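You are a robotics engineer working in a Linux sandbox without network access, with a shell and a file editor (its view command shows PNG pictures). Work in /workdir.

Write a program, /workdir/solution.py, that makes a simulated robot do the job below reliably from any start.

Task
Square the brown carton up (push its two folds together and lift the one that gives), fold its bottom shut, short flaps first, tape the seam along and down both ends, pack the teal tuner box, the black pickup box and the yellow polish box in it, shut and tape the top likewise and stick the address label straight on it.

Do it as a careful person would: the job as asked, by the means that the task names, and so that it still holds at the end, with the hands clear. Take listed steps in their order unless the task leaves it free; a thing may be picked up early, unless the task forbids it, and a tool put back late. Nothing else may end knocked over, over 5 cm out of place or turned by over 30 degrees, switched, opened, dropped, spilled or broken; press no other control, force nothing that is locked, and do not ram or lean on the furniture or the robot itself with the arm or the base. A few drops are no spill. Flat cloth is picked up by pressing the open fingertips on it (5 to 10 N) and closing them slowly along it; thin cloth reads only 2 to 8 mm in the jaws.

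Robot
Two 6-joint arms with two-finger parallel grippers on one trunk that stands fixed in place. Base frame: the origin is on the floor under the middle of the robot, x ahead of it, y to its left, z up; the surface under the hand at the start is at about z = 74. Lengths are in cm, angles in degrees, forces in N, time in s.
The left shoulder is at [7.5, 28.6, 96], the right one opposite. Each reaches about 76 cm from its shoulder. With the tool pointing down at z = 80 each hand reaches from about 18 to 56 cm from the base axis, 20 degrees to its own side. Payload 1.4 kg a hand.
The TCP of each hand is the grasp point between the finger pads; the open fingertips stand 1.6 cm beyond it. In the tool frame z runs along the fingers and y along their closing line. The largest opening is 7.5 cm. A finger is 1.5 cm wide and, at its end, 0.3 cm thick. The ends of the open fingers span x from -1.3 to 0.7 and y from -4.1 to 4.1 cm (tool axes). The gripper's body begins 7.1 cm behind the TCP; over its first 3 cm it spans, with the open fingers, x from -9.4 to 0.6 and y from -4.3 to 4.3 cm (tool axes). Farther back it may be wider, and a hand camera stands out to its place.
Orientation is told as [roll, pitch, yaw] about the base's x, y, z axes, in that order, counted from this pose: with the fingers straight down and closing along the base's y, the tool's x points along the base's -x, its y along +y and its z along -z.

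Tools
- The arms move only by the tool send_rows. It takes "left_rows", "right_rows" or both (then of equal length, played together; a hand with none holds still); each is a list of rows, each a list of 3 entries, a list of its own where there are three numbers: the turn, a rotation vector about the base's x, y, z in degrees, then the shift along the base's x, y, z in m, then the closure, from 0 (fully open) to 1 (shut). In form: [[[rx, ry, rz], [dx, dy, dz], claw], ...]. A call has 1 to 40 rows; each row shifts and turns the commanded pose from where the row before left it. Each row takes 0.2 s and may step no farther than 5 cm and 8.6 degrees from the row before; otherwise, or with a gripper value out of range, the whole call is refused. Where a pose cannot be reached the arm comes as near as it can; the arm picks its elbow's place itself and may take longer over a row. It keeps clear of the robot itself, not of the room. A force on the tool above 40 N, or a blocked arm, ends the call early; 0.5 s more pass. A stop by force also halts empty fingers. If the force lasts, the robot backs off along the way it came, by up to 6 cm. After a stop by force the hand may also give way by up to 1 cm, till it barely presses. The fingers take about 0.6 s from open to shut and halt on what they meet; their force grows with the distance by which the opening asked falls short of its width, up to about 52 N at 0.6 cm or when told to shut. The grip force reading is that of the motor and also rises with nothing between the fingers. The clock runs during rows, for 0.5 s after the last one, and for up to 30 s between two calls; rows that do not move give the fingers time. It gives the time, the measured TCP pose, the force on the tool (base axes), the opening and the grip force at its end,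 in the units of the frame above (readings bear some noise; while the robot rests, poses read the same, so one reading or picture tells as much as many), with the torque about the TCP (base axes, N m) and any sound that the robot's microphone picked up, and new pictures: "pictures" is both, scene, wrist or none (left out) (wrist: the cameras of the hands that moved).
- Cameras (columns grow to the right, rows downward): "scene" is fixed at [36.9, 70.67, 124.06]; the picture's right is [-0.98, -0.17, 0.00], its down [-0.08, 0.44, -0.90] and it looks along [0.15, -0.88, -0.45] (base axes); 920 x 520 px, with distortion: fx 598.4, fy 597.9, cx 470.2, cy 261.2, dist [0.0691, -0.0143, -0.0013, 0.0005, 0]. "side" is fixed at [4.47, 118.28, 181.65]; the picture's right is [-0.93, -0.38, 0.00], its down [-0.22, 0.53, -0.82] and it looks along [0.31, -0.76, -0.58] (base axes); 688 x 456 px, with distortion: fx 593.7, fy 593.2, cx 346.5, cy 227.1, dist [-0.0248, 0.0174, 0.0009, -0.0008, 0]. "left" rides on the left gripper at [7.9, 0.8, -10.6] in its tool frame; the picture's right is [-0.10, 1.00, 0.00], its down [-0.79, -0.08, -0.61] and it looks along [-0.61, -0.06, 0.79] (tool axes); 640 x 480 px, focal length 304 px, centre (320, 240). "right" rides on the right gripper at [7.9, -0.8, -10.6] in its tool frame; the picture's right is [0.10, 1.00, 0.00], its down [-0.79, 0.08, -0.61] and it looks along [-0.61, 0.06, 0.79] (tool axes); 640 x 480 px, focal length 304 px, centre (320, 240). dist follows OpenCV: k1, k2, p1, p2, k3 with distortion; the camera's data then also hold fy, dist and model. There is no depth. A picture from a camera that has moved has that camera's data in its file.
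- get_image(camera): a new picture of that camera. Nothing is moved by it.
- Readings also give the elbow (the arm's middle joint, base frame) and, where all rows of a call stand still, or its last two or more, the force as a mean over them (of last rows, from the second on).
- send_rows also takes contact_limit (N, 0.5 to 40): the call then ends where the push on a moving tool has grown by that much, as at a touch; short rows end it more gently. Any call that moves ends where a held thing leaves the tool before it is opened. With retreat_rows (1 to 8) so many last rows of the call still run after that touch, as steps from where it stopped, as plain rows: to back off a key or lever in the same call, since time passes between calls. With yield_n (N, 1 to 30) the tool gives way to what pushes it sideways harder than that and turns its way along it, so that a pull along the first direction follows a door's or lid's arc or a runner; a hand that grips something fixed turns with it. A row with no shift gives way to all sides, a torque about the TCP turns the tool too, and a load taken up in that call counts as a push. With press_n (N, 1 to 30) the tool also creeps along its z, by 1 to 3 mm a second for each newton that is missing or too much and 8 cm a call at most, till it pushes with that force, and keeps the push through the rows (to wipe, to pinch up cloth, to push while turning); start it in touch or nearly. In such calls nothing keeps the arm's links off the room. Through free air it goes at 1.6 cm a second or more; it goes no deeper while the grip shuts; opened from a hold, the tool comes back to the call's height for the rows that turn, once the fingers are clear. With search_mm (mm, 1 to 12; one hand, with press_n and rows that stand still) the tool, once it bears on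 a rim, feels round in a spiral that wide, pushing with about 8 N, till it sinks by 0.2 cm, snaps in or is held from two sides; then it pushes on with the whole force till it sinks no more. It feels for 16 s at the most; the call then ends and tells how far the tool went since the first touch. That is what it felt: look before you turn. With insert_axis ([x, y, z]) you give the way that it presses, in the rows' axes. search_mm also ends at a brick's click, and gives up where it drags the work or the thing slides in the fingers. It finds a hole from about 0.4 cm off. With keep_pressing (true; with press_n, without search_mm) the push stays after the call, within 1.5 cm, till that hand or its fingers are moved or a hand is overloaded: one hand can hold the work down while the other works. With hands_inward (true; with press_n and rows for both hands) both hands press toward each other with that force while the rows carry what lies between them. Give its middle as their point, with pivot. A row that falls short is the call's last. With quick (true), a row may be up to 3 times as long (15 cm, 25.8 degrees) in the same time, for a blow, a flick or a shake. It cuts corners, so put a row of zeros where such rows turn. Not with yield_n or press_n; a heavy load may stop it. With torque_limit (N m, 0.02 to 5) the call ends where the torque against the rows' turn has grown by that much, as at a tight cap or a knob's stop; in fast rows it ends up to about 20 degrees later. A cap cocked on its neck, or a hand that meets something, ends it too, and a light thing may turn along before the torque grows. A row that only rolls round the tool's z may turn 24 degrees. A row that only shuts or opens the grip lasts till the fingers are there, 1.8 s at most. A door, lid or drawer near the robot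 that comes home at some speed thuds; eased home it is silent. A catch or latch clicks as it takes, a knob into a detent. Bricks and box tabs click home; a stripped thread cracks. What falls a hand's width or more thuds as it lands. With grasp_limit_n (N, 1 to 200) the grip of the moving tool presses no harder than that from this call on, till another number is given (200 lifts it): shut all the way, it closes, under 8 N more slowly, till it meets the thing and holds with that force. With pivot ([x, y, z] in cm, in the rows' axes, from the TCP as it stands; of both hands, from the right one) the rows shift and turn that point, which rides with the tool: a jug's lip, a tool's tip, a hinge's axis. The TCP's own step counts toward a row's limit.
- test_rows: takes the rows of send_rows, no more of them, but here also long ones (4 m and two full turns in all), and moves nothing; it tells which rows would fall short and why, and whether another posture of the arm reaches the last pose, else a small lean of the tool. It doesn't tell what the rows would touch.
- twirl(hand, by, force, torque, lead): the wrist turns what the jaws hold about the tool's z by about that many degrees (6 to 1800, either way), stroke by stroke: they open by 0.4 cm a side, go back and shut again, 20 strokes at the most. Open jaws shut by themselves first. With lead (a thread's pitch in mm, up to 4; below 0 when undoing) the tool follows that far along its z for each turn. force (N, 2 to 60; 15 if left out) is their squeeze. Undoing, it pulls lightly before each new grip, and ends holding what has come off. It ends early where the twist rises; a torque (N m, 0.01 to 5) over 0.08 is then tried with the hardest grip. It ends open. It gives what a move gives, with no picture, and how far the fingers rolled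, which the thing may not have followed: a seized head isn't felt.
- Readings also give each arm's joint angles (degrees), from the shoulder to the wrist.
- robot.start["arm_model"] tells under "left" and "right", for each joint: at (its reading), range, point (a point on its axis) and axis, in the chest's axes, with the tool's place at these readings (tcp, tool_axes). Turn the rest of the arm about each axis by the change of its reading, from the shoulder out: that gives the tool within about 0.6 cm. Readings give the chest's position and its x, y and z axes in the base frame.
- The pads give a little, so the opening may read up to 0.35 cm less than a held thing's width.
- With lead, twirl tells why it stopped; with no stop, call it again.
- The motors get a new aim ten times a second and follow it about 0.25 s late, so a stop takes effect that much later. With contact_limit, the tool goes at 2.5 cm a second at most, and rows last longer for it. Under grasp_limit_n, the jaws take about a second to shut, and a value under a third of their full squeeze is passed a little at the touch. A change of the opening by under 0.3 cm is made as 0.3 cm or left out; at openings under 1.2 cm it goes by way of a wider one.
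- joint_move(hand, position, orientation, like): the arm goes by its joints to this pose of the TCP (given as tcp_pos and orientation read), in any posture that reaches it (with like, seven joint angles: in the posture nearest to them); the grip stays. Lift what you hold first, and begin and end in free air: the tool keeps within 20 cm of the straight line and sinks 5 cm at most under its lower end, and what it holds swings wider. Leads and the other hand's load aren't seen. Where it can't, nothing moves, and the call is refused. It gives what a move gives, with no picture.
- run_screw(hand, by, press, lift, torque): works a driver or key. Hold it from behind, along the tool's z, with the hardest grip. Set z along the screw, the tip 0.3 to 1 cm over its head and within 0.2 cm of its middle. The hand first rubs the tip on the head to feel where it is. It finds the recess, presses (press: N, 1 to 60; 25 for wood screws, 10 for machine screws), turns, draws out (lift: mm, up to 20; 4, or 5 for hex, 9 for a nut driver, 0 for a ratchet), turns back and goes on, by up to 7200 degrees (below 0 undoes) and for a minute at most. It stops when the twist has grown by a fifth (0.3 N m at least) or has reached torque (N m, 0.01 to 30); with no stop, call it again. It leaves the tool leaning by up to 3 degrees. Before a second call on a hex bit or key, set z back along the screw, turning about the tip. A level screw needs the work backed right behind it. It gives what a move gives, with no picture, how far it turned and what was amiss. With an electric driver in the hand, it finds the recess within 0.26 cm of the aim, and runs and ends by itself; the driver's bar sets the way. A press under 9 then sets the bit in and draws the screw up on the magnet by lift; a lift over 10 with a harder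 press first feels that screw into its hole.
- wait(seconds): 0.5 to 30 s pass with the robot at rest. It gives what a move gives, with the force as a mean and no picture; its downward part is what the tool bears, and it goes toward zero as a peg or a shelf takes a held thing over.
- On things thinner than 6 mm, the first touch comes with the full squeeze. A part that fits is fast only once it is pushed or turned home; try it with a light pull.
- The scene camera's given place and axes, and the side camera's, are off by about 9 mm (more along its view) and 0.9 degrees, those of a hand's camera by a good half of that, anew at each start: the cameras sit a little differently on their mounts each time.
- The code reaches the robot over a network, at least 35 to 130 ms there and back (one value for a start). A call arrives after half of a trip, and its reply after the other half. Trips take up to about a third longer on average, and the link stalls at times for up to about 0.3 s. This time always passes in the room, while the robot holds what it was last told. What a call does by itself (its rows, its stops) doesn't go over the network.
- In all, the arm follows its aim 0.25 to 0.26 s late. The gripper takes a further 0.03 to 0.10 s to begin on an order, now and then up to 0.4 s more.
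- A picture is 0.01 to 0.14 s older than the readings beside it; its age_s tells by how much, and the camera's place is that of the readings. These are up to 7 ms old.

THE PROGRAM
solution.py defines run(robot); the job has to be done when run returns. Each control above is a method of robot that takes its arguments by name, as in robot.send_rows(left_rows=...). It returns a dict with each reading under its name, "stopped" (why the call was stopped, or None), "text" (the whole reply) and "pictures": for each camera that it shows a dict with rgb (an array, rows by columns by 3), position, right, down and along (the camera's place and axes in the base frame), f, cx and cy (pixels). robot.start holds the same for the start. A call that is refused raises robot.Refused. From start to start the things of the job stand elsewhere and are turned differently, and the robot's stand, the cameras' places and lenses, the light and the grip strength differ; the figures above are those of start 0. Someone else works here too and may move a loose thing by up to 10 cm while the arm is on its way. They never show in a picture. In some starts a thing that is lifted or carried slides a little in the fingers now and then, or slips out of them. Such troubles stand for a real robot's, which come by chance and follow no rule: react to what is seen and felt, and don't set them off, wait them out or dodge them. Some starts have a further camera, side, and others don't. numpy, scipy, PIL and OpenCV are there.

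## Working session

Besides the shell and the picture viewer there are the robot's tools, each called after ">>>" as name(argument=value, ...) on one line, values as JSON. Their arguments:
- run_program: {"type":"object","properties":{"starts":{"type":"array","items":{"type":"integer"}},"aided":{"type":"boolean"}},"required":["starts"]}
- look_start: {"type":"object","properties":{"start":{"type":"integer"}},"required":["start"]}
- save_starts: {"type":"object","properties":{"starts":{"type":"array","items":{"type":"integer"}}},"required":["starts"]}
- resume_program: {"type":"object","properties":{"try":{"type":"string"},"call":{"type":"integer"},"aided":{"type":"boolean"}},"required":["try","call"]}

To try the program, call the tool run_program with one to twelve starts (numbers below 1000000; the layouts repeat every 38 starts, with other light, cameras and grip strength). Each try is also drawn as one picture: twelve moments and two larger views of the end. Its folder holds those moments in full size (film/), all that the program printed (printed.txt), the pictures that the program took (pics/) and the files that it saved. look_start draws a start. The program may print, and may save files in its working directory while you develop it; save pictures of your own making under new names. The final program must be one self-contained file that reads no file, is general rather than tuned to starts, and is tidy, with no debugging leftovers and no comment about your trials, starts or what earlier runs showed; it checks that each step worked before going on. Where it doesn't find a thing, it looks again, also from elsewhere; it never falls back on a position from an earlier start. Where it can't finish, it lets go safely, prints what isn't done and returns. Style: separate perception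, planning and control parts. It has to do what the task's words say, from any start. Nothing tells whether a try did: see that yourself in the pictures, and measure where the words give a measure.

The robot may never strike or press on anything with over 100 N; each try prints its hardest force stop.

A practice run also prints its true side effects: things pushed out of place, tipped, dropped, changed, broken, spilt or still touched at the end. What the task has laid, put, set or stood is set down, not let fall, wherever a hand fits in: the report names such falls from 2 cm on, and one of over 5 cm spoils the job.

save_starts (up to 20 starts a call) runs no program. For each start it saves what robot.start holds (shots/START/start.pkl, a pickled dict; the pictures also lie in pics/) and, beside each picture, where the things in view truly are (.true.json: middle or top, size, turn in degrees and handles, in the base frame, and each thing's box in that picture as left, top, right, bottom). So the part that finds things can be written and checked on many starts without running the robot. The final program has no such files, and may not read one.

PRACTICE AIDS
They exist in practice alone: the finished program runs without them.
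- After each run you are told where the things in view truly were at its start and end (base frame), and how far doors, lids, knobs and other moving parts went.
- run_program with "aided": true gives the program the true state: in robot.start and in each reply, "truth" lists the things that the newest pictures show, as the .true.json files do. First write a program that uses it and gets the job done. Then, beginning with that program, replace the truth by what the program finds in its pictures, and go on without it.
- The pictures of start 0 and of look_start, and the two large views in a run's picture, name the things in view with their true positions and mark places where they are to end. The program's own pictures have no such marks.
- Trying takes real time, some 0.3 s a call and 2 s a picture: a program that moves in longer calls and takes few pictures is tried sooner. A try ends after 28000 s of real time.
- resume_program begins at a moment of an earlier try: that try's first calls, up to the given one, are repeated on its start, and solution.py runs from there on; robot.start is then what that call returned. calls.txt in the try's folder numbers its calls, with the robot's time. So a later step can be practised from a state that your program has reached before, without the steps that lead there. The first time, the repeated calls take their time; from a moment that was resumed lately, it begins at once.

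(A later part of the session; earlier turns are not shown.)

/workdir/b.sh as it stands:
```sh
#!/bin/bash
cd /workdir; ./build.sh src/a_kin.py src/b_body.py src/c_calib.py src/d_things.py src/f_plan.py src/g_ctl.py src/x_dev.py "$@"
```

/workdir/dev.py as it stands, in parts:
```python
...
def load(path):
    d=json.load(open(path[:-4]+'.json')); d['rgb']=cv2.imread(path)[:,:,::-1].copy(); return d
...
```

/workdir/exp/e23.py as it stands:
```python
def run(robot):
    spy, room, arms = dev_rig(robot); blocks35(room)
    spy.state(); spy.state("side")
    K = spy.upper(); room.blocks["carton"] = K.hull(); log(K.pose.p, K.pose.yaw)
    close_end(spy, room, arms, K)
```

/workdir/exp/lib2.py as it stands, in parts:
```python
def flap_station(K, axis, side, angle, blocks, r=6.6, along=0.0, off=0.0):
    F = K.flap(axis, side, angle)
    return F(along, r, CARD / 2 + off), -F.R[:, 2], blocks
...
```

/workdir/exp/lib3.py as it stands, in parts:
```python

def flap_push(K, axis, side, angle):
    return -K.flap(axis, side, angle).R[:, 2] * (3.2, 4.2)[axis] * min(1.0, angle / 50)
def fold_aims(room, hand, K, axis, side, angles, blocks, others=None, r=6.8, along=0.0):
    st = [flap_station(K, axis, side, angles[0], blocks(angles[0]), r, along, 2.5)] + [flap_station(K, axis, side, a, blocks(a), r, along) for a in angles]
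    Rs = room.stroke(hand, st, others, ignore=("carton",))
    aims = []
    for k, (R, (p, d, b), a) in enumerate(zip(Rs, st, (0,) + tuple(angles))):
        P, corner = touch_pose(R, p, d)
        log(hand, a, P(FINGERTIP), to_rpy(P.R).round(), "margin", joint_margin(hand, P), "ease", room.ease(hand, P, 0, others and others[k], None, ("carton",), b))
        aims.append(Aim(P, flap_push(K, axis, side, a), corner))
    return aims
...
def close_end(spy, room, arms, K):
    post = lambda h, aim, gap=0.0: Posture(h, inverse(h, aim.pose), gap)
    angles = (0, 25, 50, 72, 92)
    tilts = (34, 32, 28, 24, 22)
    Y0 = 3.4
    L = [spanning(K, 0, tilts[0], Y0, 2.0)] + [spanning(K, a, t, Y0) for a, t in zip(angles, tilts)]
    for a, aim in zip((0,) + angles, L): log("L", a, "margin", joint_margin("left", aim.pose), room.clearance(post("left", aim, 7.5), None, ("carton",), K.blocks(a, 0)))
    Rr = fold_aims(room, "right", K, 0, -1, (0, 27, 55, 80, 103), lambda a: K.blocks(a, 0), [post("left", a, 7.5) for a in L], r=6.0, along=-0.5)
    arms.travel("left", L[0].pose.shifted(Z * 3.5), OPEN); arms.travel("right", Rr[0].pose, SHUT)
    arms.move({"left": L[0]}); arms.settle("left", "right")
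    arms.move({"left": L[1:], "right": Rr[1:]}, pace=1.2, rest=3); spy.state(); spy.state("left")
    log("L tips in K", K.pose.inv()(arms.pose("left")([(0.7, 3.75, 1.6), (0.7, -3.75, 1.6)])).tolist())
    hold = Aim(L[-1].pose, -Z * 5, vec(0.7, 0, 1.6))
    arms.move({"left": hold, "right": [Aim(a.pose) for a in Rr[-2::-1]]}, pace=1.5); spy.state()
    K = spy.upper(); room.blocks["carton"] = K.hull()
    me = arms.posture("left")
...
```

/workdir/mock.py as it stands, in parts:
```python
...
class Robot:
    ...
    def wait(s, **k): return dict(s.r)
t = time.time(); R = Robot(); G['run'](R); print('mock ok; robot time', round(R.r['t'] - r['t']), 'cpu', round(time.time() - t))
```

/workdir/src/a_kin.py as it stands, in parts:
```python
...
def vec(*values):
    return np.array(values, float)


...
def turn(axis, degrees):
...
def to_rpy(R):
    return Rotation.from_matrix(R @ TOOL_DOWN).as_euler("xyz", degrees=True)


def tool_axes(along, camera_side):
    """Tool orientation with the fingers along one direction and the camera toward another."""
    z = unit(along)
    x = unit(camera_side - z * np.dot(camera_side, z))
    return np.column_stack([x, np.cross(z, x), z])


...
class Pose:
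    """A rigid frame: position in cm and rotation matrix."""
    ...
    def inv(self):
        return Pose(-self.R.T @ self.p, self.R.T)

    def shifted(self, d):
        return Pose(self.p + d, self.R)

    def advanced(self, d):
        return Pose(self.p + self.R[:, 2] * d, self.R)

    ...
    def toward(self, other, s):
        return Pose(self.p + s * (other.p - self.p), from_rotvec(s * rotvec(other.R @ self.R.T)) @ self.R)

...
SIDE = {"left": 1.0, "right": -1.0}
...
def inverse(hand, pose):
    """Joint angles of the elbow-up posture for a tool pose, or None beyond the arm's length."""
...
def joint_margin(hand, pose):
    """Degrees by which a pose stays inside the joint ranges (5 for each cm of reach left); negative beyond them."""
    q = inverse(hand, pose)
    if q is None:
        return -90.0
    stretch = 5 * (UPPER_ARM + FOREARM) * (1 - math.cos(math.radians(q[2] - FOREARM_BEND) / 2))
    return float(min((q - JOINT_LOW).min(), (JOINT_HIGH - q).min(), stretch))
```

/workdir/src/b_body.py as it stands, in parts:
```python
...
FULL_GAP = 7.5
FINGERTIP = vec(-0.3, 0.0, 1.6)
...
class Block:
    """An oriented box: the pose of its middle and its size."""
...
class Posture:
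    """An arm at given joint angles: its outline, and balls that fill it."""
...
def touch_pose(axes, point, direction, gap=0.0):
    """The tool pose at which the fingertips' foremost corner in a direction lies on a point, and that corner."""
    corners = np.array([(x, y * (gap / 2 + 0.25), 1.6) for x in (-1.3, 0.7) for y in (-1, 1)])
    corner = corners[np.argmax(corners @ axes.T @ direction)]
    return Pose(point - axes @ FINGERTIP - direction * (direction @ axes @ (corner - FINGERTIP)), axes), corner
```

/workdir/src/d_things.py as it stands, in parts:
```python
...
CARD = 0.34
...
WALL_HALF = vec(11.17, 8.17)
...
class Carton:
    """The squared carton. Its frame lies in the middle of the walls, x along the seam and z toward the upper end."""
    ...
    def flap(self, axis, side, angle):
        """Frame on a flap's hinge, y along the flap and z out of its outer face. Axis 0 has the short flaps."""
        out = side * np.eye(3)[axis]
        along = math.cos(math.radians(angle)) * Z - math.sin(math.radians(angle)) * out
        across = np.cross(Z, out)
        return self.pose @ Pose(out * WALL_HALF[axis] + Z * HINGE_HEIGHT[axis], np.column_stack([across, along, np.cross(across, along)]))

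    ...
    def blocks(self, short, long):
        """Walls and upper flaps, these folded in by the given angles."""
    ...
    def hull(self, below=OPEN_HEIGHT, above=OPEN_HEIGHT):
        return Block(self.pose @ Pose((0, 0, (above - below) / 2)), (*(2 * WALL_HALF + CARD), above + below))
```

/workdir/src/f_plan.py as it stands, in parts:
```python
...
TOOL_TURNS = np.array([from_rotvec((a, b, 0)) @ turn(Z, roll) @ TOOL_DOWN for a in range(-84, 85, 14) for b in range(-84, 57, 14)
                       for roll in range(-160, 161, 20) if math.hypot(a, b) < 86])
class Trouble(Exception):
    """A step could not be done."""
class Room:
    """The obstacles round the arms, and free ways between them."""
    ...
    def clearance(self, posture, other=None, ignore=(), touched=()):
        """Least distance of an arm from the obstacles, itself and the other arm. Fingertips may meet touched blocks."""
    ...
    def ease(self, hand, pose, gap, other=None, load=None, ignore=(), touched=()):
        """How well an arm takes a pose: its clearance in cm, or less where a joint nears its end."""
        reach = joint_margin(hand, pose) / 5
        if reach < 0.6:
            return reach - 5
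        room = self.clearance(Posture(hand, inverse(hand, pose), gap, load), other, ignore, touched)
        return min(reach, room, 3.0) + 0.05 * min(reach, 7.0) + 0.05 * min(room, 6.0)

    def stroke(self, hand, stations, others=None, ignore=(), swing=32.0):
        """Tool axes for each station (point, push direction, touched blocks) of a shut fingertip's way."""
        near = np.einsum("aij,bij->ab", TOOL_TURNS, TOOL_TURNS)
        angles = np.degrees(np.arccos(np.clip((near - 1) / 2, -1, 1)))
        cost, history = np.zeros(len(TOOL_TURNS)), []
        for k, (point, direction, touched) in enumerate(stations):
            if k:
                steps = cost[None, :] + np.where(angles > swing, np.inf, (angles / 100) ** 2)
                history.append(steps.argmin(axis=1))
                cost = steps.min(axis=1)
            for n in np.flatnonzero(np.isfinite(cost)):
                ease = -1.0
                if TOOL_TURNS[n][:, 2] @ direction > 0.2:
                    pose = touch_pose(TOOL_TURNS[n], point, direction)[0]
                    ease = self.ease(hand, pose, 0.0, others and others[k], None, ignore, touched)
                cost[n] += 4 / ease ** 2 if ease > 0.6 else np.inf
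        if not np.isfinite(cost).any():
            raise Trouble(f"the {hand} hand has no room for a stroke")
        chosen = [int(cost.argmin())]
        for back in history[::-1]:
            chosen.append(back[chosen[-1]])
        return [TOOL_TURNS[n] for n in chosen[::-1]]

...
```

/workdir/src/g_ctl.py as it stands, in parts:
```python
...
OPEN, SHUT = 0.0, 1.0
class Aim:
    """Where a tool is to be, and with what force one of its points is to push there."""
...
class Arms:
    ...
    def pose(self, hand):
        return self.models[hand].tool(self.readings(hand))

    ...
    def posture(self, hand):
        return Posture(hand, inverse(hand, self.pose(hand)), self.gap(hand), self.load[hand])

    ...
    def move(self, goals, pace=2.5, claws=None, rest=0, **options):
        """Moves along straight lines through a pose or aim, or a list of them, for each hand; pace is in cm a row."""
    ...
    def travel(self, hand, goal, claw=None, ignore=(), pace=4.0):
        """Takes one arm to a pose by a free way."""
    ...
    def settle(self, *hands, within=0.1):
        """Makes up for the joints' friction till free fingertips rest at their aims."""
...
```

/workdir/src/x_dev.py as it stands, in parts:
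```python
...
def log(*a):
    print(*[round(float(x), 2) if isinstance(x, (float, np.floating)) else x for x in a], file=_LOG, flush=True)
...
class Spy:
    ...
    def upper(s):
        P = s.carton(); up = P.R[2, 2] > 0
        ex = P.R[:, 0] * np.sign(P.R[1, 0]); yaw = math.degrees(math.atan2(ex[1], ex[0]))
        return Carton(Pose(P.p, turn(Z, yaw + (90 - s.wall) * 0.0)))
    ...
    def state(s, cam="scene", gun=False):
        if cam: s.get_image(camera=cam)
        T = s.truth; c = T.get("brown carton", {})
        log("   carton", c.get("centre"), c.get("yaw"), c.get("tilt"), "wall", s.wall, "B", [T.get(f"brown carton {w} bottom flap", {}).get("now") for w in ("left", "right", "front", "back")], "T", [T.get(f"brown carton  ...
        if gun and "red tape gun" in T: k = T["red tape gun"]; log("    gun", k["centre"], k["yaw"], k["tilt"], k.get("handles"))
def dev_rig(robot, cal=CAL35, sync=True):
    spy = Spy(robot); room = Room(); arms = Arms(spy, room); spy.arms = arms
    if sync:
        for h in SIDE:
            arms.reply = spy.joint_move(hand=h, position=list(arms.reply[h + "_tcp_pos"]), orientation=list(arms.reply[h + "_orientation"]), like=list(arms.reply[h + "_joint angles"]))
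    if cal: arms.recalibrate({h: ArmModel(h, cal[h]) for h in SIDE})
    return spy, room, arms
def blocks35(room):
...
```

```bash
cd /workdir && cat > /tmp/c1.py <<'E'
exec(open('/workdir/dev.py').read())
room=Room(); room.blocks["wall"] = Block(Pose((50, -56, 100)), (200, 20, 200))
for cx,cy in ((33,0),(38,0),(42,0),(42,4),(45,2)):
  for hd in (36,45,55,70):
    row=[]
    for z,zc in ((91.3,87.2),(83,79.3)):
      K=Carton(Pose((cx,cy,zc),turn(Z,hd))); hull=[K.hull(13.2 if zc>80 else 5.3,13.2)]
      for h in SIDE:
        d=-SIDE[h]*K.pose.R[:,0]; p=K.pose(SIDE[h]*11.34,0,z-zc)
        best=(-9,)
        for R in TOOL_TURNS:
            if R[:,2]@d<0.55: continue
            P=touch_pose(R,p,d)[0]
            if joint_margin(h,P)<5: continue
            e=min(room.ease(h,P,0,None,None,(),hull),room.ease(h,P.shifted(-d*2.5),0,None,None,(),hull))
            if e>best[0]: best=(round(e,1),tuple(int(v) for v in to_rpy(R)),round(joint_margin(h,P)))
        row.append(best)
    print(cx,cy,hd,row)
E
time python3 /tmp/c1.py
```

```text
33 0 36 [(3.4, (-23, 54, 47), 26), (2.7, (-38, -9, 123), 28), (3.5, (-57, -5, -17), 30), (0.9, (53, 54, -30), 14)]
33 0 45 [(3.4, (6, 57, 83), 27), (2.9, (-53, -54, 149), 15), (3.5, (-11, 43, 55), 35), (2.4, (25, 67, -62), 12)]
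33 0 55 [(3.5, (-54, -16, -11), 33), (3.4, (47, 37, -42), 17), (3.5, (8, 43, 83), 35), (3.4, (14, 54, -72), 21)]
33 0 70 [(3.6, (-36, 45, 44), 32), (3.5, (48, 32, -25), 32), (3.6, (-42, 43, 22), 32), (3.5, (48, 32, -25), 32)]
38 0 36 [(3.3, (-68, 18, 7), 19), (3.4, (-50, -2, 121), 23), (3.3, (-47, -61, -50), 17), (2.2, (47, 37, -42), 16)]
38 0 45 [(3.4, (-68, -18, -7), 19), (3.4, (49, -12, -45), 19), (3.5, (6, 57, 83), 30), (3.3, (47, 37, -42), 19)]
38 0 55 [(3.5, (-54, -16, -11), 33), (3.5, (47, 37, -42), 28), (3.5, (6, 57, 83), 31), (3.4, (14, 54, -72), 27)]
38 0 70 [(3.6, (-36, 45, 44), 32), (3.6, (47, 37, -42), 34), (3.5, (8, 43, 83), 32), (3.5, (48, 32, -25), 32)]
42 0 36 [(2.9, (-68, 18, 7), 19), (3.4, (-47, -19, 128), 25), (3.3, (-68, 18, 7), 19), (2.8, (-47, -37, 137), 18)]
42 0 45 [(3.4, (-70, 0, 0), 19), (3.5, (47, 37, -42), 32), (3.4, (-70, 0, 0), 19), (3.4, (47, 37, -42), 29)]
42 0 55 [(3.5, (-55, 0, 0), 28), (3.5, (54, 21, -28), 36), (3.5, (-54, -16, -11), 33), (3.5, (54, 21, -28), 35)]
42 0 70 [(3.6, (-36, 45, 44), 32), (3.6, (61, 11, -32), 33), (3.5, (-24, 35, 52), 46), (3.6, (47, 37, -42), 34)]
42 4 36 [(2.4, (-53, 54, 30), 18), (3.5, (-50, -2, 121), 33), (2.5, (-68, -18, -7), 18), (3.3, (47, 19, -51), 19)]
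42 4 45 [(3.3, (-53, 54, 30), 18), (3.5, (49, -12, -45), 29), (3.3, (-64, 37, 16), 18), (3.4, (47, 19, -51), 21)]
42 4 55 [(3.5, (-14, 54, 72), 31), (3.5, (54, 21, -28), 40), (3.5, (-54, -16, -11), 32), (3.5, (54, 21, -28), 35)]
42 4 70 [(3.5, (-14, 54, 72), 32), (3.6, (61, 11, -32), 33), (3.5, (-8, 41, 76), 39), (3.6, (54, 21, -28), 38)]
45 2 36 [(2.2, (-25, 67, 62), 18), (3.5, (-50, -2, 121), 32), (2.2, (-25, 67, 62), 18), (3.4, (47, 19, -51), 24)]
45 2 45 [(3.3, (-25, 67, 62), 18), (3.5, (-47, -37, 137), 36), (3.2, (-25, 67, 62), 18), (3.4, (-62, -45, 148), 22)]
45 2 55 [(3.5, (-14, 54, 72), 30), (3.6, (61, 11, -32), 34), (3.5, (-14, 54, 72), 32), (3.5, (54, 21, -28), 38)]
45 2 70 [(3.5, (-14, 54, 72), 32), (3.6, (61, 11, -32), 40), (3.5, (-8, 41, 76), 36), (3.6, (61, 11, -32), 37)]
real	0m14.383s
user	0m14.159s
sys	0m0.140s
```

```bash
cd /workdir && python3 - <<'E'
s=open('src/f_plan.py').read()
new='''    def choose(self, hand, options, gap, others=None, load=None, ignore=(), touched=None, least=0.5):
        """Of options (penalty, list of aims) the aims that the arm takes with most ease."""
        best, chosen = -math.inf, None
        for penalty, aims in options:
            worst = math.inf
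            for k, aim in enumerate(aims):
                worst = min(worst, self.ease(hand, aim.pose, gap, others and others[k], load, ignore, touched[k] if touched else ()))
                if worst - penalty <= best or worst < least:
                    break
            else:
                best, chosen = worst - penalty, aims
        if chosen is None:
            raise Trouble(f"the {hand} hand has no room to work")
        return chosen

    def stroke('''
s=s.replace("    def stroke(",new,1)
open('src/f_plan.py','w').write(s)
E
cat > exp/lib1.py <<'E'

def poke(axes, point, direction, force=0.0):
    """The aim at which the shut fingers' foremost corner pushes on a point."""
    corner = touch_pose(axes, point, direction)[1]
    return Aim(Pose(point - axes @ corner, axes), direction * force, corner)

def carry(spy, room, arms, lines, hulls, F=7, pace=1.0, pics=True):
    """lines: poses with x along the clamp line"""
    reach = WALL_HALF[0] + CARD / 2
    def aims(h, R, steps):
        return [poke(l.R @ lines[0].R.T @ R, l(SIDE[h] * (reach + out), 0, 0), -SIDE[h] * l.R[:, 0], f) for l, out, f in steps]
    steps = [(lines[0], 3, 0), (lines[0], 0.6, 0), (lines[0], -0.1, 0)] + [(l, 0, F) for l in lines] + [(lines[-1], 0, 0), (lines[-1], 3, 0)]
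    touched = [[hulls[0]]] * 3 + [[b] for b in hulls] + [[hulls[-1]]] * 2
    A = {}
    for h in SIDE:
        d = -SIDE[h] * lines[0].R[:, 0]
        A[h] = room.choose(h, ((1.5 * abs(R[:, 2] @ d - 0.8), aims(h, R, steps)) for R in TOOL_TURNS if R[:, 2] @ d > 0.55), 0, ignore=("carton",), touched=touched)
        log(h, to_rpy(A[h][0].pose.R), "facing", A[h][0].pose.R[:, 2] @ d, "ease", min(room.ease(h, a.pose, 0, None, None, ("carton",), t) for a, t in zip(A[h], touched)))
    both = lambda k: {h: A[h][k] for h in SIDE}
    for h in SIDE: arms.travel(h, A[h][0].pose, SHUT)
    arms.move(both(1), pace=1.2); arms.settle("left", "right")
    arms.move(both(2), pace=0.4); arms.move(both(3), pace=0.5)
    for k in range(4, len(steps) - 2):
        arms.move(both(k), pace=pace)
        if pics: spy.state()
    arms.move(both(-2), pace=0.7); arms.move(both(-1), pace=1.5); spy.state()
def shift_standing(spy, room, arms, K, goal, z=91.3):
    ks = [K.pose.toward(goal, s).shifted(Z * dz) for s, dz in ((0, 0), (0, 1.2), (0.5, 1.2), (1, 1.2), (1, 0))]
    carry(spy, room, arms, [k.shifted(Z * (z - K.pose.p[2])) for k in ks], [Carton(k).hull() for k in ks])
E
cat > exp/e24.py <<'E'
def run(robot):
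    spy, room, arms = dev_rig(robot); blocks35(room)
    spy.state(); K = spy.upper(); room.blocks["carton"] = K.hull(); log(K.pose.p, K.pose.yaw)
    shift_standing(spy, room, arms, K, Pose((41.5, 0, 87.2), turn(Z, 38)))
E
./b.sh exp/lib1.py exp/e24.py && ./mock.py runs/032_start35 && cut -c1-200 /tmp/mock/log.txt; python3 - <<'E'
import json
for i in (35,):
    print(i,[ (t['name'],t.get('centre')) for t in json.load(open(f'/workdir/shots/{i}/pics/000_left.true.json'))['things']][:3])
E
```

```text
mock ok; robot time 14 cpu 2
   carton [36.5, 2.5, 87.1] -111 90 wall 84.6 B [None, None, None, None] T [None, None, None, None]
[43.82 -1.12 87.1 ] 69.0
left [-37.51 -54.55 -20.14] facing 0.6 ease 1.86
right [ 49.66 -10.52 -24.88] facing 0.75 ease 3.4
#4 t2 l tip [49.69 12.21 92.03] [-38. -55. -20.] F [-0.  1.  1.] gap 0.0 
#5 t3 r tip [ 39.54 -15.08  91.29] [ 50. -11. -25.] F [-1.  0. -1.] gap 0.0 
#6 t4 l tip [48.83  9.97 92.03] [-38. -55. -20.] F [-0.  1.  1.] gap 0.0 
#6 t4 r tip [ 40.4  -12.84  91.29] [ 50. -11. -25.] F [-1.  0. -1.] gap 0.0 
#7 t5 l tip [48.58  9.32 92.03] [-38. -55. -20.] F [-0.  1.  1.] gap 0.0 
#7 t5 r tip [ 40.65 -12.19  91.29] [ 50. -11. -25.] F [-1.  0. -1.] gap 0.0 
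#8 t6 l tip [47.26  8.2  92.51] [-44. -54. -18.] F [-0.  1.  1.] gap 0.0 
#8 t6 r tip [ 40.78 -11.54  92.13] [ 52. -11. -24.] F [-1.  0. -1.] gap 0.0 
#9 t7 l tip [47.26  8.2  93.72] [-44. -54. -18.] F [-0.  1.  1.] gap 0.0 
#9 t7 r tip [ 40.77 -11.54  93.33] [ 52. -11. -24.] F [-1.  0. -1.] gap 0.0 
   carton [36.5, 2.5, 87.1] -111 90 wall 84.6 B [None, None, None, None] T [None, None, None, None]
#11 t9 l tip [48.55  7.26 93.89] [-45. -53. -32.] F [-0.  1.  1.] gap 0.0 
#11 t9 r tip [37.26 -9.82 93.7 ] [ 53. -11. -41.] F [-1.  0. -1.] gap 0.0 
   carton [36.5, 2.5, 87.1] -111 90 wall 84.6 B [None, None, None, None] T [None, None, None, None]
#13 t11 l tip [49.59  5.72 94.04] [-46. -53. -45.] F [-0.  1.  1.] gap 0.0 
#13 t11 r tip [34.01 -7.32 94.07] [ 54. -10. -58.] F [-1.  0. -1.] gap 0.0 
   carton [36.5, 2.5, 87.1] -111 90 wall 84.6 B [None, None, None, None] T [None, None, None, None]
#15 t12 l tip [49.58  5.73 92.83] [-46. -53. -45.] F [-0.  1.  1.] gap 0.0 
#15 t12 r tip [34.02 -7.31 92.89] [ 54. -10. -58.] F [-1.  0. -1.] gap 0.0 
   carton [36.5, 2.5, 87.1] -111 90 wall 84.6 B [None, None, None, None] T [None, None, None, None]
#17 t13 l tip [51.03  6.56 92.13] [-38. -55. -51.] F [-0.  1.  1.] gap 0.0 
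#17 t13 r tip [33.   -7.92 91.39] [ 50. -11. -56.] F [-1.  0. -1.] gap 0.0 
#18 t14 l tip [53.4   8.4  92.13] [-38. -55. -51.] F [-0.  1.  1.] gap 0.0 
#18 t14 r tip [30.64 -9.77 91.39] [ 50. -11. -56.] F [-1.  0. -1.] gap 0.0 
   carton [36.5, 2.5, 87.1] -111 90 wall 84.6 B [None, None, None, None] T [None, None, None, None]
35 [('brown carton', [46.5, 5.5, 74.2]), ('teal tuner box', [42.6, -37.8, 76.0]), ('brown carton inside', None)]
```

>>> resume_program(try="runs/032_start35", call=56, aided=true)

```text
start 35: the program ran to its end; ended at 88 s after 20 calls; force stops 0; side effects: none; picture: runs/037_start35/film.png
truly, at the start (base frame, cm): brown carton middle [46.5, 5.5, 74.2], turned -90.0 degrees; teal tuner box middle [42.6, -37.8, 76.0], turned 83.0 degrees; brown carton inside top [42.0, 5.5, 82.3], turned -90.0 degrees; black pickup box middle [34.5, -32.0, 75.7], turned -90.0 degrees; yellow polish box middle [48.4, -27.3, 75.7], turned 3.0 degrees; address label middle [63.5, -33.0, 81.5], turned -90.0 degrees; brown carton front bottom flap middle [37.4, 5.5, 74.2], turned to 0.0 degrees (shut 90.0, open 0.0); brown carton left bottom flap middle [37.8, 8.5, 74.8], turned to 0.0 degrees (shut 90.0, open 0.0); brown carton back bottom flap middle [37.4, -10.5, 75.1], turned to 0.0 degrees (shut 90.0, open 0.0); brown carton left wall middle [46.5, 8.5, 74.8], turned to 2.0 degrees (shut 90.0, open 0.0); brown carton back wall middle [46.5, -10.5, 75.1], turned to 178.0 degrees (shut 90.0, open 0.0); brown carton back top flap middle [55.6, -10.5, 75.1], turned to 0.0 degrees (shut 90.0, open 0.0); brown carton left top flap middle [55.2, 8.5, 74.8], turned to 0.0 degrees (shut 90.0, open 0.0); brown carton front top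 flap middle [55.6, 5.5, 74.2], turned to 0.0 degrees (shut 90.0, open 0.0); red tape gun middle [48.9, 27.2, 76.9], turned 5.0 degrees; label feeder middle [66.1, -33.0, 77.7], turned -90.0 degrees
truly, at the end (base frame, cm): brown carton middle [37.2, 7.0, 87.1], turned -140.0 degrees; teal tuner box middle [42.6, -37.8, 76.0], turned 83.0 degrees; brown carton inside top [42.4, 0.7, 91.6], turned -140.0 degrees; black pickup box middle [34.5, -32.0, 75.7], turned -90.0 degrees; yellow polish box middle [48.5, -28.6, 75.7], turned -1.0 degrees; address label middle [63.5, -33.0, 81.5], turned -90.0 degrees; brown carton left bottom flap middle [50.6, 7.6, 95.9], turned to 0.0 degrees (shut 90.0, open 0.0); brown carton right bottom flap middle [33.5, -6.8, 95.9], turned to 0.1 degrees (shut 90.0, open 0.0); brown carton right wall middle [33.5, -6.9, 87.1], turned to 86.0 degrees (shut 90.0, open 0.0); brown carton left wall middle [50.6, 7.6, 87.1], turned to 86.0 degrees (shut 90.0, open 0.0); brown carton right top flap middle [33.4, -6.8, 78.4], turned to -0.0 degrees (shut 90.0, open 0.0); brown carton left top flap middle [50.5, 7.5, 78.4], turned to 1.2 degrees (shut 90.0, open 0.0); brown carton front bottom flap middle [37.2, 6.9, 96.3], turned to 0.2 degrees (shut 90.0, open 0.0); brown carton back bottom flap middle [46.9, -6.2, 96.3], turned to 0.0 degrees (shut 90.0, open 0.0); brown carton back wall middle [46.9, -6.2, 87.1], turned to 94.0 degrees (shut 90.0, open 0.0); brown carton front top flap middle [37.2, 6.9, 78.0], turned to 0.2 degrees (shut 90.0, open 0.0)
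truly, parts that move: brown carton front bottom flap turns from 90 (shut) to 0 (open) degrees: 0 at the start, 0 to 0.2 on the way, 0.2 at the end; brown carton left bottom flap turns from 90 (shut) to 0 (open) degrees: 0 at the start, 0 to 0 on the way, 0 at the end; brown carton back bottom flap turns from 90 (shut) to 0 (open) degrees: 0 at the start, 0 to 0 on the way, 0 at the end; brown carton left wall turns from 90 (shut) to 0 (open) degrees: 2 at the start, 2 to 86 on the way, 86 at the end; brown carton back wall turns from 90 (shut) to 0 (open) degrees: 178 at the start, 94 to 178 on the way, 94 at the end; brown carton back top flap turns from 90 (shut) to 0 (open) degrees: 0 at the start, 0 to 0.1 on the way, 0.1 at the end; brown carton left top flap turns from 90 (shut) to 0 (open) degrees: 0 at the start, 0 to 1.2 on the way, 1.2 at the end; brown carton front top flap turns from 90 (shut) to 0 (open) degrees: 0 at the start, 0 to 0.2 on the way, 0.2 at the end
```

```bash
cd /workdir && python3 - <<'E'
s=open('exp/lib3.py').read()
s=s.replace('''def flap_push(K, axis, side, angle):
    return -K.flap(axis, side, angle).R[:, 2] * (3.2, 4.2)[axis] * min(1.0, angle / 50)''','''def flap_push(K, axis, side, angle, r=6.8):
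    return -K.flap(axis, side, angle).R[:, 2] * (3.2, 4.2)[axis] * min(1.0, angle / 50) * 6.8 / r''')
s=s.replace('''    st = [flap_station(K, axis, side, angles[0], blocks(angles[0]), r, along, 2.5)] + [flap_station(K, axis, side, a, blocks(a), r, along) for a in angles]''','''    rs = np.broadcast_to(r, len(angles))
    st = [flap_station(K, axis, side, angles[0], blocks(angles[0]), rs[0], along, 2.5)] + [flap_station(K, axis, side, a, blocks(a), rr, along) for a, rr in zip(angles, rs)]''')
s=s.replace("aims.append(Aim(P, flap_push(K, axis, side, a), corner))","aims.append(Aim(P, flap_push(K, axis, side, a, rs[max(k - 1, 0)]), corner))")
s=s.replace("r=6.0, along=-0.5","r=(6.5, 6.2, 5.6, 5.0, 4.4), along=0.5")
open('exp/lib3.py','w').write(s)
E
./b.sh exp/lib1.py exp/lib2.py exp/lib3.py exp/e23.py && ./mock.py runs/037_start35 ; grep -v '^#' /tmp/mock/log.txt | cut -c1-200
```

```text
mock ok; robot time 47 cpu 10
   carton [37.2, 7.0, 87.1] -140.0 90 wall 86.0 B [0.0, 0.1, 0.2, 0.0] T [1.2, -0.0, 0.2, 0.1]
   carton [37.2, 7.0, 87.1] -140.0 90 wall 86.0 B [0.0, 0.1, 0.2, 0.0] T [1.2, -0.0, 0.2, 0.1]
[42.01  0.4  87.1 ] 40.0
L 0 margin 35.94 4.21
L 0 margin 37.45 1.47
L 25 margin 37.5 2.42
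L 50 margin 36.6 2.68
L 72 margin 36.23 1.92
L 92 margin 38.76 1.26
right 0 [31.59 -9.   98.3 ] [-47. -20. 129.] margin 35.34 ease 3.65
right 0 [33.5  -7.39 98.3 ] [-47. -20. 129.] margin 38.8 ease 3.54
right 27 [35.67 -5.57 97.5 ] [-47. -20. 129.] margin 41.75 ease 3.61
right 55 [37.02 -4.44 95.51] [-62. -12. 147.] margin 26.3 ease 3.46
right 80 [37.47 -4.07 93.27] [-62. -12. 147.] margin 25.58 ease 2.62
right 103 [37.13 -4.35 91.23] [-50.  -5. 142.] margin 23.28 ease 1.74
   carton [37.2, 7.0, 87.1] -140.0 90 wall 86.0 B [0.0, 0.1, 0.2, 0.0] T [1.2, -0.0, 0.2, 0.1]
   carton [37.2, 7.0, 87.1] -140.0 90 wall 86.0 B [0.0, 0.1, 0.2, 0.0] T [1.2, -0.0, 0.2, 0.1]
L tips in K [[3.599906984516437, 3.68088771084102, 4.3266062200736], [-3.8997878949914764, 3.674533369971048, 4.3939585521411]]
   carton [37.2, 7.0, 87.1] -140.0 90 wall 86.0 B [0.0, 0.1, 0.2, 0.0] T [1.2, -0.0, 0.2, 0.1]
right 0 [49.55 -8.58 99.  ] [ 55.  22. -29.] margin 35.47 ease 3.64
right 0 [47.91 -6.63 99.  ] [ 69.  27. -21.] margin 23.83 ease 3.4
right 20 [46.29 -4.7  98.89] [ 69.  27. -21.] margin 25.92 ease 3.22
right 40 [44.63 -2.73 97.64] [82. 40. -5.] margin 11.36 ease 1.91
right 58 [43.69 -1.61 96.14] [ 69.  27. -21.] margin 29.85 ease 2.03
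right 75 [43.1  -0.9  94.28] [ 42.  15. -34.] margin 46.33 ease 3.53
right 90 [42.89 -0.65 92.62] [ 31.   7. -38.] margin 46.7 ease 3.54
   carton [37.2, 7.0, 87.1] -140.0 90 wall 86.0 B [0.0, 0.1, 0.2, 0.0] T [1.2, -0.0, 0.2, 0.1]
   carton [37.2, 7.0, 87.1] -140.0 90 wall 86.0 B [0.0, 0.1, 0.2, 0.0] T [1.2, -0.0, 0.2, 0.1]
   carton [37.2, 7.0, 87.1] -140.0 90 wall 86.0 B [0.0, 0.1, 0.2, 0.0] T [1.2, -0.0, 0.2, 0.1]
   carton [37.2, 7.0, 87.1] -140.0 90 wall 86.0 B [0.0, 0.1, 0.2, 0.0] T [1.2, -0.0, 0.2, 0.1]
left 0 [34.71  9.09 98.5 ] [ -7. -62. -56.] margin 38.25 ease 3.65
left 0 [36.32  7.18 98.5 ] [ -7. -62. -56.] margin 41.59 ease 3.53
left 22 [38.09  5.07 98.16] [ -7. -62. -56.] margin 45.25 ease 3.57
left 45 [39.39  3.52 97.02] [ -7. -62. -56.] margin 46.88 ease 3.52
left 68 [40.31  2.43 95.35] [ -7. -62. -56.] margin 47.05 ease 3.52
left 90 [40.81  1.83 93.27] [ -7. -62. -56.] margin 45.81 ease 2.92
   carton [37.2, 7.0, 87.1] -140.0 90 wall 86.0 B [0.0, 0.1, 0.2, 0.0] T [1.2, -0.0, 0.2, 0.1]
   carton [37.2, 7.0, 87.1] -140.0 90 wall 86.0 B [0.0, 0.1, 0.2, 0.0] T [1.2, -0.0, 0.2, 0.1]
   carton [37.2, 7.0, 87.1] -140.0 90 wall 86.0 B [0.0, 0.1, 0.2, 0.0] T [1.2, -0.0, 0.2, 0.1]
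```

>>> resume_program(try="runs/037_start35", call=76, aided=true)

```text
start 35: the program ran to its end; ended at 157 s after 29 calls; force stops 0; side effects: none; picture: runs/038_start35/film.png
truly, at the start (base frame, cm): brown carton middle [46.5, 5.5, 74.2], turned -90.0 degrees; teal tuner box middle [42.6, -37.8, 76.0], turned 83.0 degrees; brown carton inside top [42.0, 5.5, 82.3], turned -90.0 degrees; black pickup box middle [34.5, -32.0, 75.7], turned -90.0 degrees; yellow polish box middle [48.4, -27.3, 75.7], turned 3.0 degrees; address label middle [63.5, -33.0, 81.5], turned -90.0 degrees; brown carton front bottom flap middle [37.4, 5.5, 74.2], turned to 0.0 degrees (shut 90.0, open 0.0); brown carton left bottom flap middle [37.8, 8.5, 74.8], turned to 0.0 degrees (shut 90.0, open 0.0); brown carton back bottom flap middle [37.4, -10.5, 75.1], turned to 0.0 degrees (shut 90.0, open 0.0); brown carton left wall middle [46.5, 8.5, 74.8], turned to 2.0 degrees (shut 90.0, open 0.0); brown carton back wall middle [46.5, -10.5, 75.1], turned to 178.0 degrees (shut 90.0, open 0.0); brown carton back top flap middle [55.6, -10.5, 75.1], turned to 0.0 degrees (shut 90.0, open 0.0); brown carton left top flap middle [55.2, 8.5, 74.8], turned to 0.0 degrees (shut 90.0, open 0.0); brown carton front top flap middle [55.6, 5.5, 74.2], turned to 0.0 degrees (shut 90.0, open 0.0); red tape gun middle [48.9, 27.2, 76.9], turned 5.0 degrees; label feeder middle [66.1, -33.0, 77.7], turned -90.0 degrees
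truly, at the end (base frame, cm): brown carton middle [38.7, 16.3, 87.1], turned -131.0 degrees; teal tuner box middle [42.6, -37.8, 76.0], turned 83.0 degrees; brown carton inside top [44.8, 11.0, 91.6], turned -131.0 degrees; black pickup box middle [34.5, -32.0, 75.7], turned -90.0 degrees; yellow polish box middle [48.5, -28.6, 75.7], turned -1.0 degrees; address label middle [63.5, -33.0, 81.5], turned -90.0 degrees; brown carton back bottom flap middle [44.6, 1.2, 96.3], turned to 1.4 degrees (shut 90.0, open 0.0); brown carton front bottom flap middle [38.7, 16.2, 96.3], turned to 1.4 degrees (shut 90.0, open 0.0); brown carton back wall middle [44.7, 1.1, 87.1], turned to 118.1 degrees (shut 90.0, open 0.0); brown carton right bottom flap middle [34.2, 0.3, 95.9], turned to -1.2 degrees (shut 90.0, open 0.0); brown carton left bottom flap middle [49.1, 17.1, 95.9], turned to -0.3 degrees (shut 90.0, open 0.0); brown carton right wall middle [34.3, 0.3, 87.1], turned to 61.9 degrees (shut 90.0, open 0.0); brown carton left wall middle [49.1, 17.1, 87.1], turned to 61.9 degrees (shut 90.0, open 0.0); brown carton back top flap middle [44.7, 1.2, 78.0], turned to 1.3 degrees (shut 90.0, open 0.0); brown carton front top flap middle [38.6, 16.3, 78.0], turned to -0.6 degrees (shut 90.0, open 0.0); brown carton right top flap middle [34.3, 0.3, 78.4], turned to -0.0 degrees (shut 90.0, open 0.0)
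truly, parts that move: brown carton front bottom flap turns from 90 (shut) to 0 (open) degrees: 0 at the start, -1.5 to 1.4 on the way, 1.4 at the end; brown carton left bottom flap turns from 90 (shut) to 0 (open) degrees: 0 at the start, -0.3 to 0 on the way, -0.3 at the end; brown carton back bottom flap turns from 90 (shut) to 0 (open) degrees: 0 at the start, -0.5 to 3.2 on the way, 1.4 at the end; brown carton left wall turns from 90 (shut) to 0 (open) degrees: 2 at the start, 2 to 86 on the way, 61.9 at the end; brown carton back wall turns from 90 (shut) to 0 (open) degrees: 178 at the start, 94 to 178 on the way, 118.1 at the end; brown carton back top flap turns from 90 (shut) to 0 (open) degrees: 0 at the start, -0.1 to 1.3 on the way, 1.3 at the end; brown carton left top flap turns from 90 (shut) to 0 (open) degrees: 0 at the start, 0 to 1.2 on the way, 1.2 at the end; brown carton front top flap turns from 90 (shut) to 0 (open) degrees: 0 at the start, -0.6 to 1 on the way, -0.6 at the end
```

```bash
cd /workdir && grep -v '^L \|^right \|^left ' runs/038_start35/log.txt | cut -c1-170 | head -40
```

```text
   carton [37.2, 7.0, 87.1] -140.0 90 wall 86.0 B [0.0, 0.1, 0.2, 0.0] T [1.2, -0.0, 0.2, None]
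   carton [37.2, 7.0, 87.1] -140.0 90 wall 86.0 B [0.0, 0.1, 0.2, 0.0] T [1.2, -0.0, 0.2, None]
[42.01  0.4  87.1 ] 40.0
#5 t96 l tip [ 47.68   8.57 103.04] [  0. -34. -50.] F [ 2. -1.  2.] gap 7.49 
#6 t101 r tip [31.62 -9.03 98.18] [-47. -20. 129.] F [-1. -1. -3.] gap 0.0 
#7 t102 l tip [47.68  8.53 99.59] [ -0. -34. -50.] F [ 4. -3.  2.] gap 7.49 
#8 t103 l tip [47.68  8.53 99.76] [  0. -34. -50.] F [ 1. -2.  0.] gap 7.49 
#8 t103 r tip [31.6  -8.97 98.38] [-48. -20. 129.] F [-1. -0. -2.] gap 0.0 
#9 t108 l tip [40.19  2.34 92.15] [ -1. -22. -50.] F [0. 1. 3.] gap 7.49 
#9 t108 r tip [36.12 -4.93 89.71] [-47.  -7. 142.] F [-2. -2.  0.] gap 0.0 
   carton [41.2, 9.8, 87.2] -137.0 90 wall 85.3 B [0.0, -1.9, -1.5, 0.0] T [1.2, -0.0, 0.2, 0.5]
   carton [41.2, 9.8, 87.2] -137.0 90 wall 85.3 B [0.0, -1.9, -1.5, 0.0] T [1.2, -0.0, 0.2, 0.5]
#12 t112 l tip [40.27  2.54 91.89] [ -0. -21. -50.] F [ 3. -0.  1.] gap 7.49 
#12 t112 r tip [31.58 -8.8  98.47] [-48. -20. 130.] F [3. 1. 1.] gap 0.0 
   carton [40.5, 10.4, 87.1] -132.0 90 wall 85.7 B [0.0, -1.8, -1.5, 0.0] T [1.2, -0.0, 0.2, 0.5]
#14 t120 r tip [54.93 -3.36 99.14] [ 69.  27. -22.] F [-6. -1. -0.] gap 0.0 
#15 t125 r tip [48.26  2.68 95.41] [ 59.  46. -13.] F [-7. -1.  1.] gap 0.0 
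   carton [36.0, 15.1, 87.1] -133.0 88 wall 84.3 B [0.0, -1.3, -1.3, -0.5] T [1.2, -0.0, 1.0, 0.5]
   carton [36.0, 15.1, 87.1] -133.0 88 wall 84.3 B [0.0, -1.3, -1.3, -0.5] T [1.2, -0.0, 1.0, 0.5]
#18 t127 l tip [ 37.96   5.39 102.32] [ -0. -22. -49.] F [-1.  0. -2.] gap 7.49 
   carton [36.0, 15.1, 87.1] -133.0 88 wall 84.3 B [0.0, -1.3, -1.3, -0.5] T [1.2, -0.0, 1.0, 0.5]
#20 t129 l tip [ 31.67  13.63 102.26] [  0. -22. -50.] F [ 2. -2.  3.] gap 0.0 
#21 t133 r tip [46.59  2.34 90.84] [ 26.   6. -39.] F [6. 4. 1.] gap 0.0 
   carton [34.9, 16.1, 87.1] -133.0 90 wall 84.3 B [0.0, -1.3, -1.3, -0.4] T [1.2, -0.0, 1.0, -0.1]
#23 t141 l tip [32.1  17.54 98.47] [-40. -21.  48.] F [ 2. -1.  2.] gap 0.0 
#24 t145 l tip [36.9  12.71 90.71] [-32. -21.  45.] F [-2.  0.  4.] gap 0.0 
   carton [39.9, 17.6, 87.2] -124.0 90 wall 57.6 B [-0.3, -1.3, 1.4, 3.2] T [1.2, -0.0, -0.6, 1.3]
   carton [39.9, 17.6, 87.2] -124.0 90 wall 57.6 B [-0.3, -1.3, 1.4, 3.2] T [1.2, -0.0, -0.6, 1.3]
#28 t157 l tip [35.9  14.12 98.42] [-40. -21.  48.] F [ 1. -1. -1.] gap 0.0 
#28 t157 r tip [49.32  1.57 97.81] [69. 19. -7.] F [ 6.  1. -0.] gap 0.0 
   carton [38.7, 16.3, 87.1] -131.0 90 wall 61.9 B [-0.3, -1.2, 1.4, 1.4] T [1.2, -0.0, -0.6, 1.3]
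```

View /workdir/runs/038_start35/film.png

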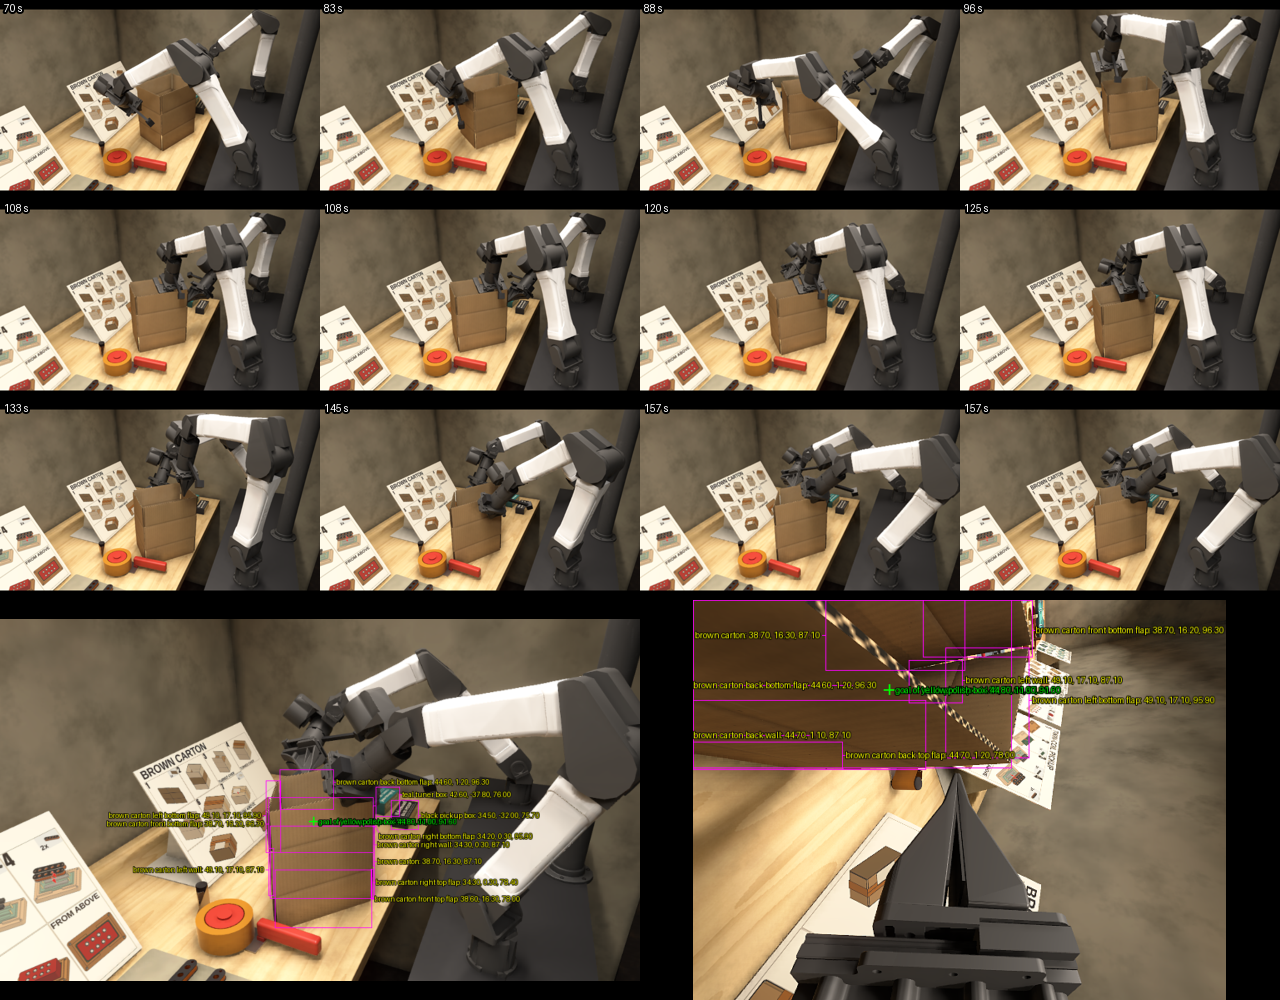

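```bash
cd /workdir && cat > exp/lib3.py <<'E'

def flap_push(K, axis, side, angle, r=6.8):
    F = K.flap(axis, side, angle)
    return -(F.R[:, 2] + F.R[:, 1] * 0.4 * math.cos(math.radians(angle))) * (21, 30)[axis] / r * min(1.0, angle / 70)
def fold_aims(room, hand, K, axis, side, angles, blocks, others=None, r=6.8, along=0.0):
    rs = np.broadcast_to(r, len(angles))
    st = [flap_station(K, axis, side, angles[0], blocks(angles[0]), rs[0], along, 2.5)] + [flap_station(K, axis, side, a, blocks(a), rr, along) for a, rr in zip(angles, rs)]
    Rs = room.stroke(hand, st, others, ignore=("carton",))
    aims = []
    for k, (R, (p, d, b), a) in enumerate(zip(Rs, st, (0,) + tuple(angles))):
        P, corner = touch_pose(R, p, d)
        log(hand, a, P(FINGERTIP), to_rpy(P.R).round(), "margin", joint_margin(hand, P), "ease", room.ease(hand, P, 0, others and others[k], None, ("carton",), b))
        aims.append(Aim(P, flap_push(K, axis, side, a, rs[max(k - 1, 0)]), corner))
    return aims
def spanning(K, angle, tilt, y, r=7.4, off=0.0, force=1.0):
    ey = K.pose.R[:, 1]
    R = tool_axes(-Z * math.cos(math.radians(tilt)) - ey * math.sin(math.radians(tilt)), ey)
    corner = vec(0.7, FULL_GAP / 2, 1.6)
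    return Aim(Pose(K.flap(0, 1, angle)(y, r, CARD / 2 + off) - R @ corner, R), force * flap_push(K, 0, 1, angle, r), corner)
post = lambda h, aim, gap=0.0: Posture(h, inverse(h, aim.pose), gap)
def fold_shorts(spy, room, arms, K):
    angles = (0, 25, 50, 72, 92)
    tilts = (24, 24, 24, 23, 22)
    Y0 = 2.0
    L = [spanning(K, 0, tilts[0], Y0, 6.5, 2.0)] + [spanning(K, a, t, Y0, r) for a, t, r in zip(angles, tilts, (6.5, 6.2, 5.9, 5.6, 5.3))]
    for a, aim in zip((0,) + angles, L): log("L", a, "margin", joint_margin("left", aim.pose), room.clearance(post("left", aim, 7.5), None, ("carton",), K.blocks(a, 0)))
    Rr = fold_aims(room, "right", K, 0, -1, (0, 25, 50, 76, 103), lambda a: K.blocks(a, 0), [post("left", a, 7.5) for a in L], r=(6.5, 6.1, 5.6, 5.0, 4.4), along=1.0)
    arms.travel("left", L[0].pose.shifted(Z * 4.5), OPEN); arms.travel("right", Rr[0].pose, SHUT)
    arms.move({"left": L[0]}); arms.settle("left", "right")
    for k in range(1, 6):
        arms.move({"left": L[k], "right": Rr[k]}, pace=1.2); spy.state()
    arms.move({"left": [spanning(K, 65, 22, Y0, 5.8, 0, 0.3), spanning(K, 42, 22, Y0, 6.3, 0, 0)]}, pace=1.2); spy.state()
    K = spy.upper(); room.blocks["carton"] = K.hull()
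    arms.move({"left": [spanning(K, 42, 22, 3.4, 7.3, 0, 0), spanning(K, 68, 22, 3.4, 7.3, 0, 0.3), spanning(K, 93, 22, 3.4, 7.42)]}, pace=1.0); spy.state()
    hold = Aim(arms.aim["left"].pose, -Z * 5, vec(0.7, 0, 1.6))
    arms.move({"left": hold, "right": [Aim(a.pose) for a in Rr[-2::-1]]}, pace=1.5); spy.state(); spy.state("left")
    log("L tips in K", spy.upper().pose.inv()(arms.pose("left")([(0.7, 3.75, 1.6), (0.7, -3.75, 1.6)])).round(2).tolist())
def fold_longs(spy, room, arms):
    K = spy.upper(); room.blocks["carton"] = K.hull()
    me = arms.posture("left")
    far = lambda a: K.blocks(92, 0)[:6] + K.blocks(92, a)[6:]
    F = fold_aims(room, "right", K, 1, -1, (0, 20, 40, 58, 75, 90), far, [me] * 5 + [None] * 2, r=(6.9, 6.6, 6.3, 6.0, 6.0, 6.0))
    arms.travel("right", F[0].pose)
    for k in range(1, 5):
        arms.move({"right": F[k]}, pace=0.9); spy.state()
    spy.state("left")
    arms.move({"left": arms.aim["left"].pose.advanced(-11)}, pace=1.5); spy.state()
    arms.travel("left", arms.aim["left"].pose.shifted(vec(-6, 8, 0)), SHUT)
    F[-1].push = -Z * 9
    arms.move({"right": F[5:]}, pace=0.9); spy.state()
    K = spy.upper(); room.blocks["carton"] = K.hull()
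    near = lambda a: K.blocks(92, a)[:6] + K.blocks(92, 90)[6:]
    N = fold_aims(room, "left", K, 1, 1, (0, 22, 45, 68, 90), near, [arms.posture("right")] * 6, r=(6.8, 6.4, 6.0, 5.6, 5.3))
    arms.travel("left", N[0].pose, SHUT)
    N[-1].push = -Z * 8
    for k in range(1, 6):
        arms.move({"left": N[k]}, pace=0.9); spy.state()
    spy.state("right")
    spy.wait(seconds=6)
    arms.move({"left": [Aim(a.pose) for a in N[-2:1:-1]], "right": [Aim(a.pose) for a in F[-2:2:-1]]}, pace=1.2); spy.state()
E
cat > exp/e23.py <<'E'
def run(robot):
    spy, room, arms = dev_rig(robot); blocks35(room)
    spy.state()
    K = spy.upper(); room.blocks["carton"] = K.hull(); log(K.pose.p, K.pose.yaw)
    fold_shorts(spy, room, arms, K); fold_longs(spy, room, arms)
E
./b.sh exp/lib1.py exp/lib2.py exp/lib3.py exp/e23.py && ./mock.py runs/037_start35 ; grep -v '^#\|carton' /tmp/mock/log.txt | cut -c1-200
```

```text
[42.01  0.4  87.1 ] 40.0
L 0 margin 13.85 4.3
L 0 margin 17.22 0.0
L 25 margin 23.48 2.31
L 50 margin 30.23 3.62
L 72 margin 33.66 2.95
L 92 margin 36.24 2.34
right 0 [31.91 -9.38 98.3 ] [-47. -20. 129.] margin 35.44 ease 3.65
right 0 [33.82 -7.78 98.3 ] [-47. -20. 129.] margin 38.89 ease 3.54
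right 25 [35.81 -6.11 97.49] [-47. -20. 129.] margin 41.4 ease 3.6
right 50 [37.17 -4.97 95.74] [-47. -20. 129.] margin 41.36 ease 3.54
right 76 [37.73 -4.5  93.45] [-50.  -5. 142.] margin 22.56 ease 3.07
right 103 [37.48 -4.71 91.36] [-42. -15. 146.] margin 19.45 ease 2.41Traceback (most recent call last):
  File "/workdir/./mock.py", line 36, in <module>
    t = time.time(); R = Robot(); G['run'](R); print('mock ok; robot time', round(R.r['t'] - r['t']), 'cpu', round(time.time() - t))
                                  ~~~~~~~~^^^
  File "/workdir/solution.py", line 883, in run
    fold_shorts(spy, room, arms, K); fold_longs(spy, room, arms)
    ~~~~~~~~~~~^^^^^^^^^^^^^^^^^^^^
  File "/workdir/solution.py", line 846, in fold_shorts
    arms.travel("left", L[0].pose.shifted(Z * 4.5), OPEN); arms.travel("right", Rr[0].pose, SHUT)
    ~~~~~~~~~~~^^^^^^^^^^^^^^^^^^^^^^^^^^^^^^^^^^^^^^^^^^
  File "/workdir/solution.py", line 674, in travel
    raise Trouble(f"a place is out of the {hand} arm's reach")
<run_path>.Trouble: a place is out of the left arm's reach
```

```bash
cd /workdir && sed -i 's/tilts = (24, 24, 24, 23, 22)/tilts = (32, 30, 28, 25, 22)/; s/Y0 = 2.0/Y0 = 2.6/' exp/lib3.py && ./b.sh exp/lib1.py exp/lib2.py exp/lib3.py exp/e23.py && ./mock.py runs/037_start35 ; grep '^L' /tmp/mock/log.txt | cut -c1-200
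```

```text
mock ok; robot time 59 cpu 10
L 0 margin 31.86 3.98
L 0 margin 35.47 -0.0
L 25 margin 35.87 2.19
L 50 margin 37.65 2.62
L 72 margin 37.67 2.1
L 92 margin 36.94 1.94
L tips in K [[3.68, 3.83, 4.09], [-3.82, 3.83, 4.11]]
```

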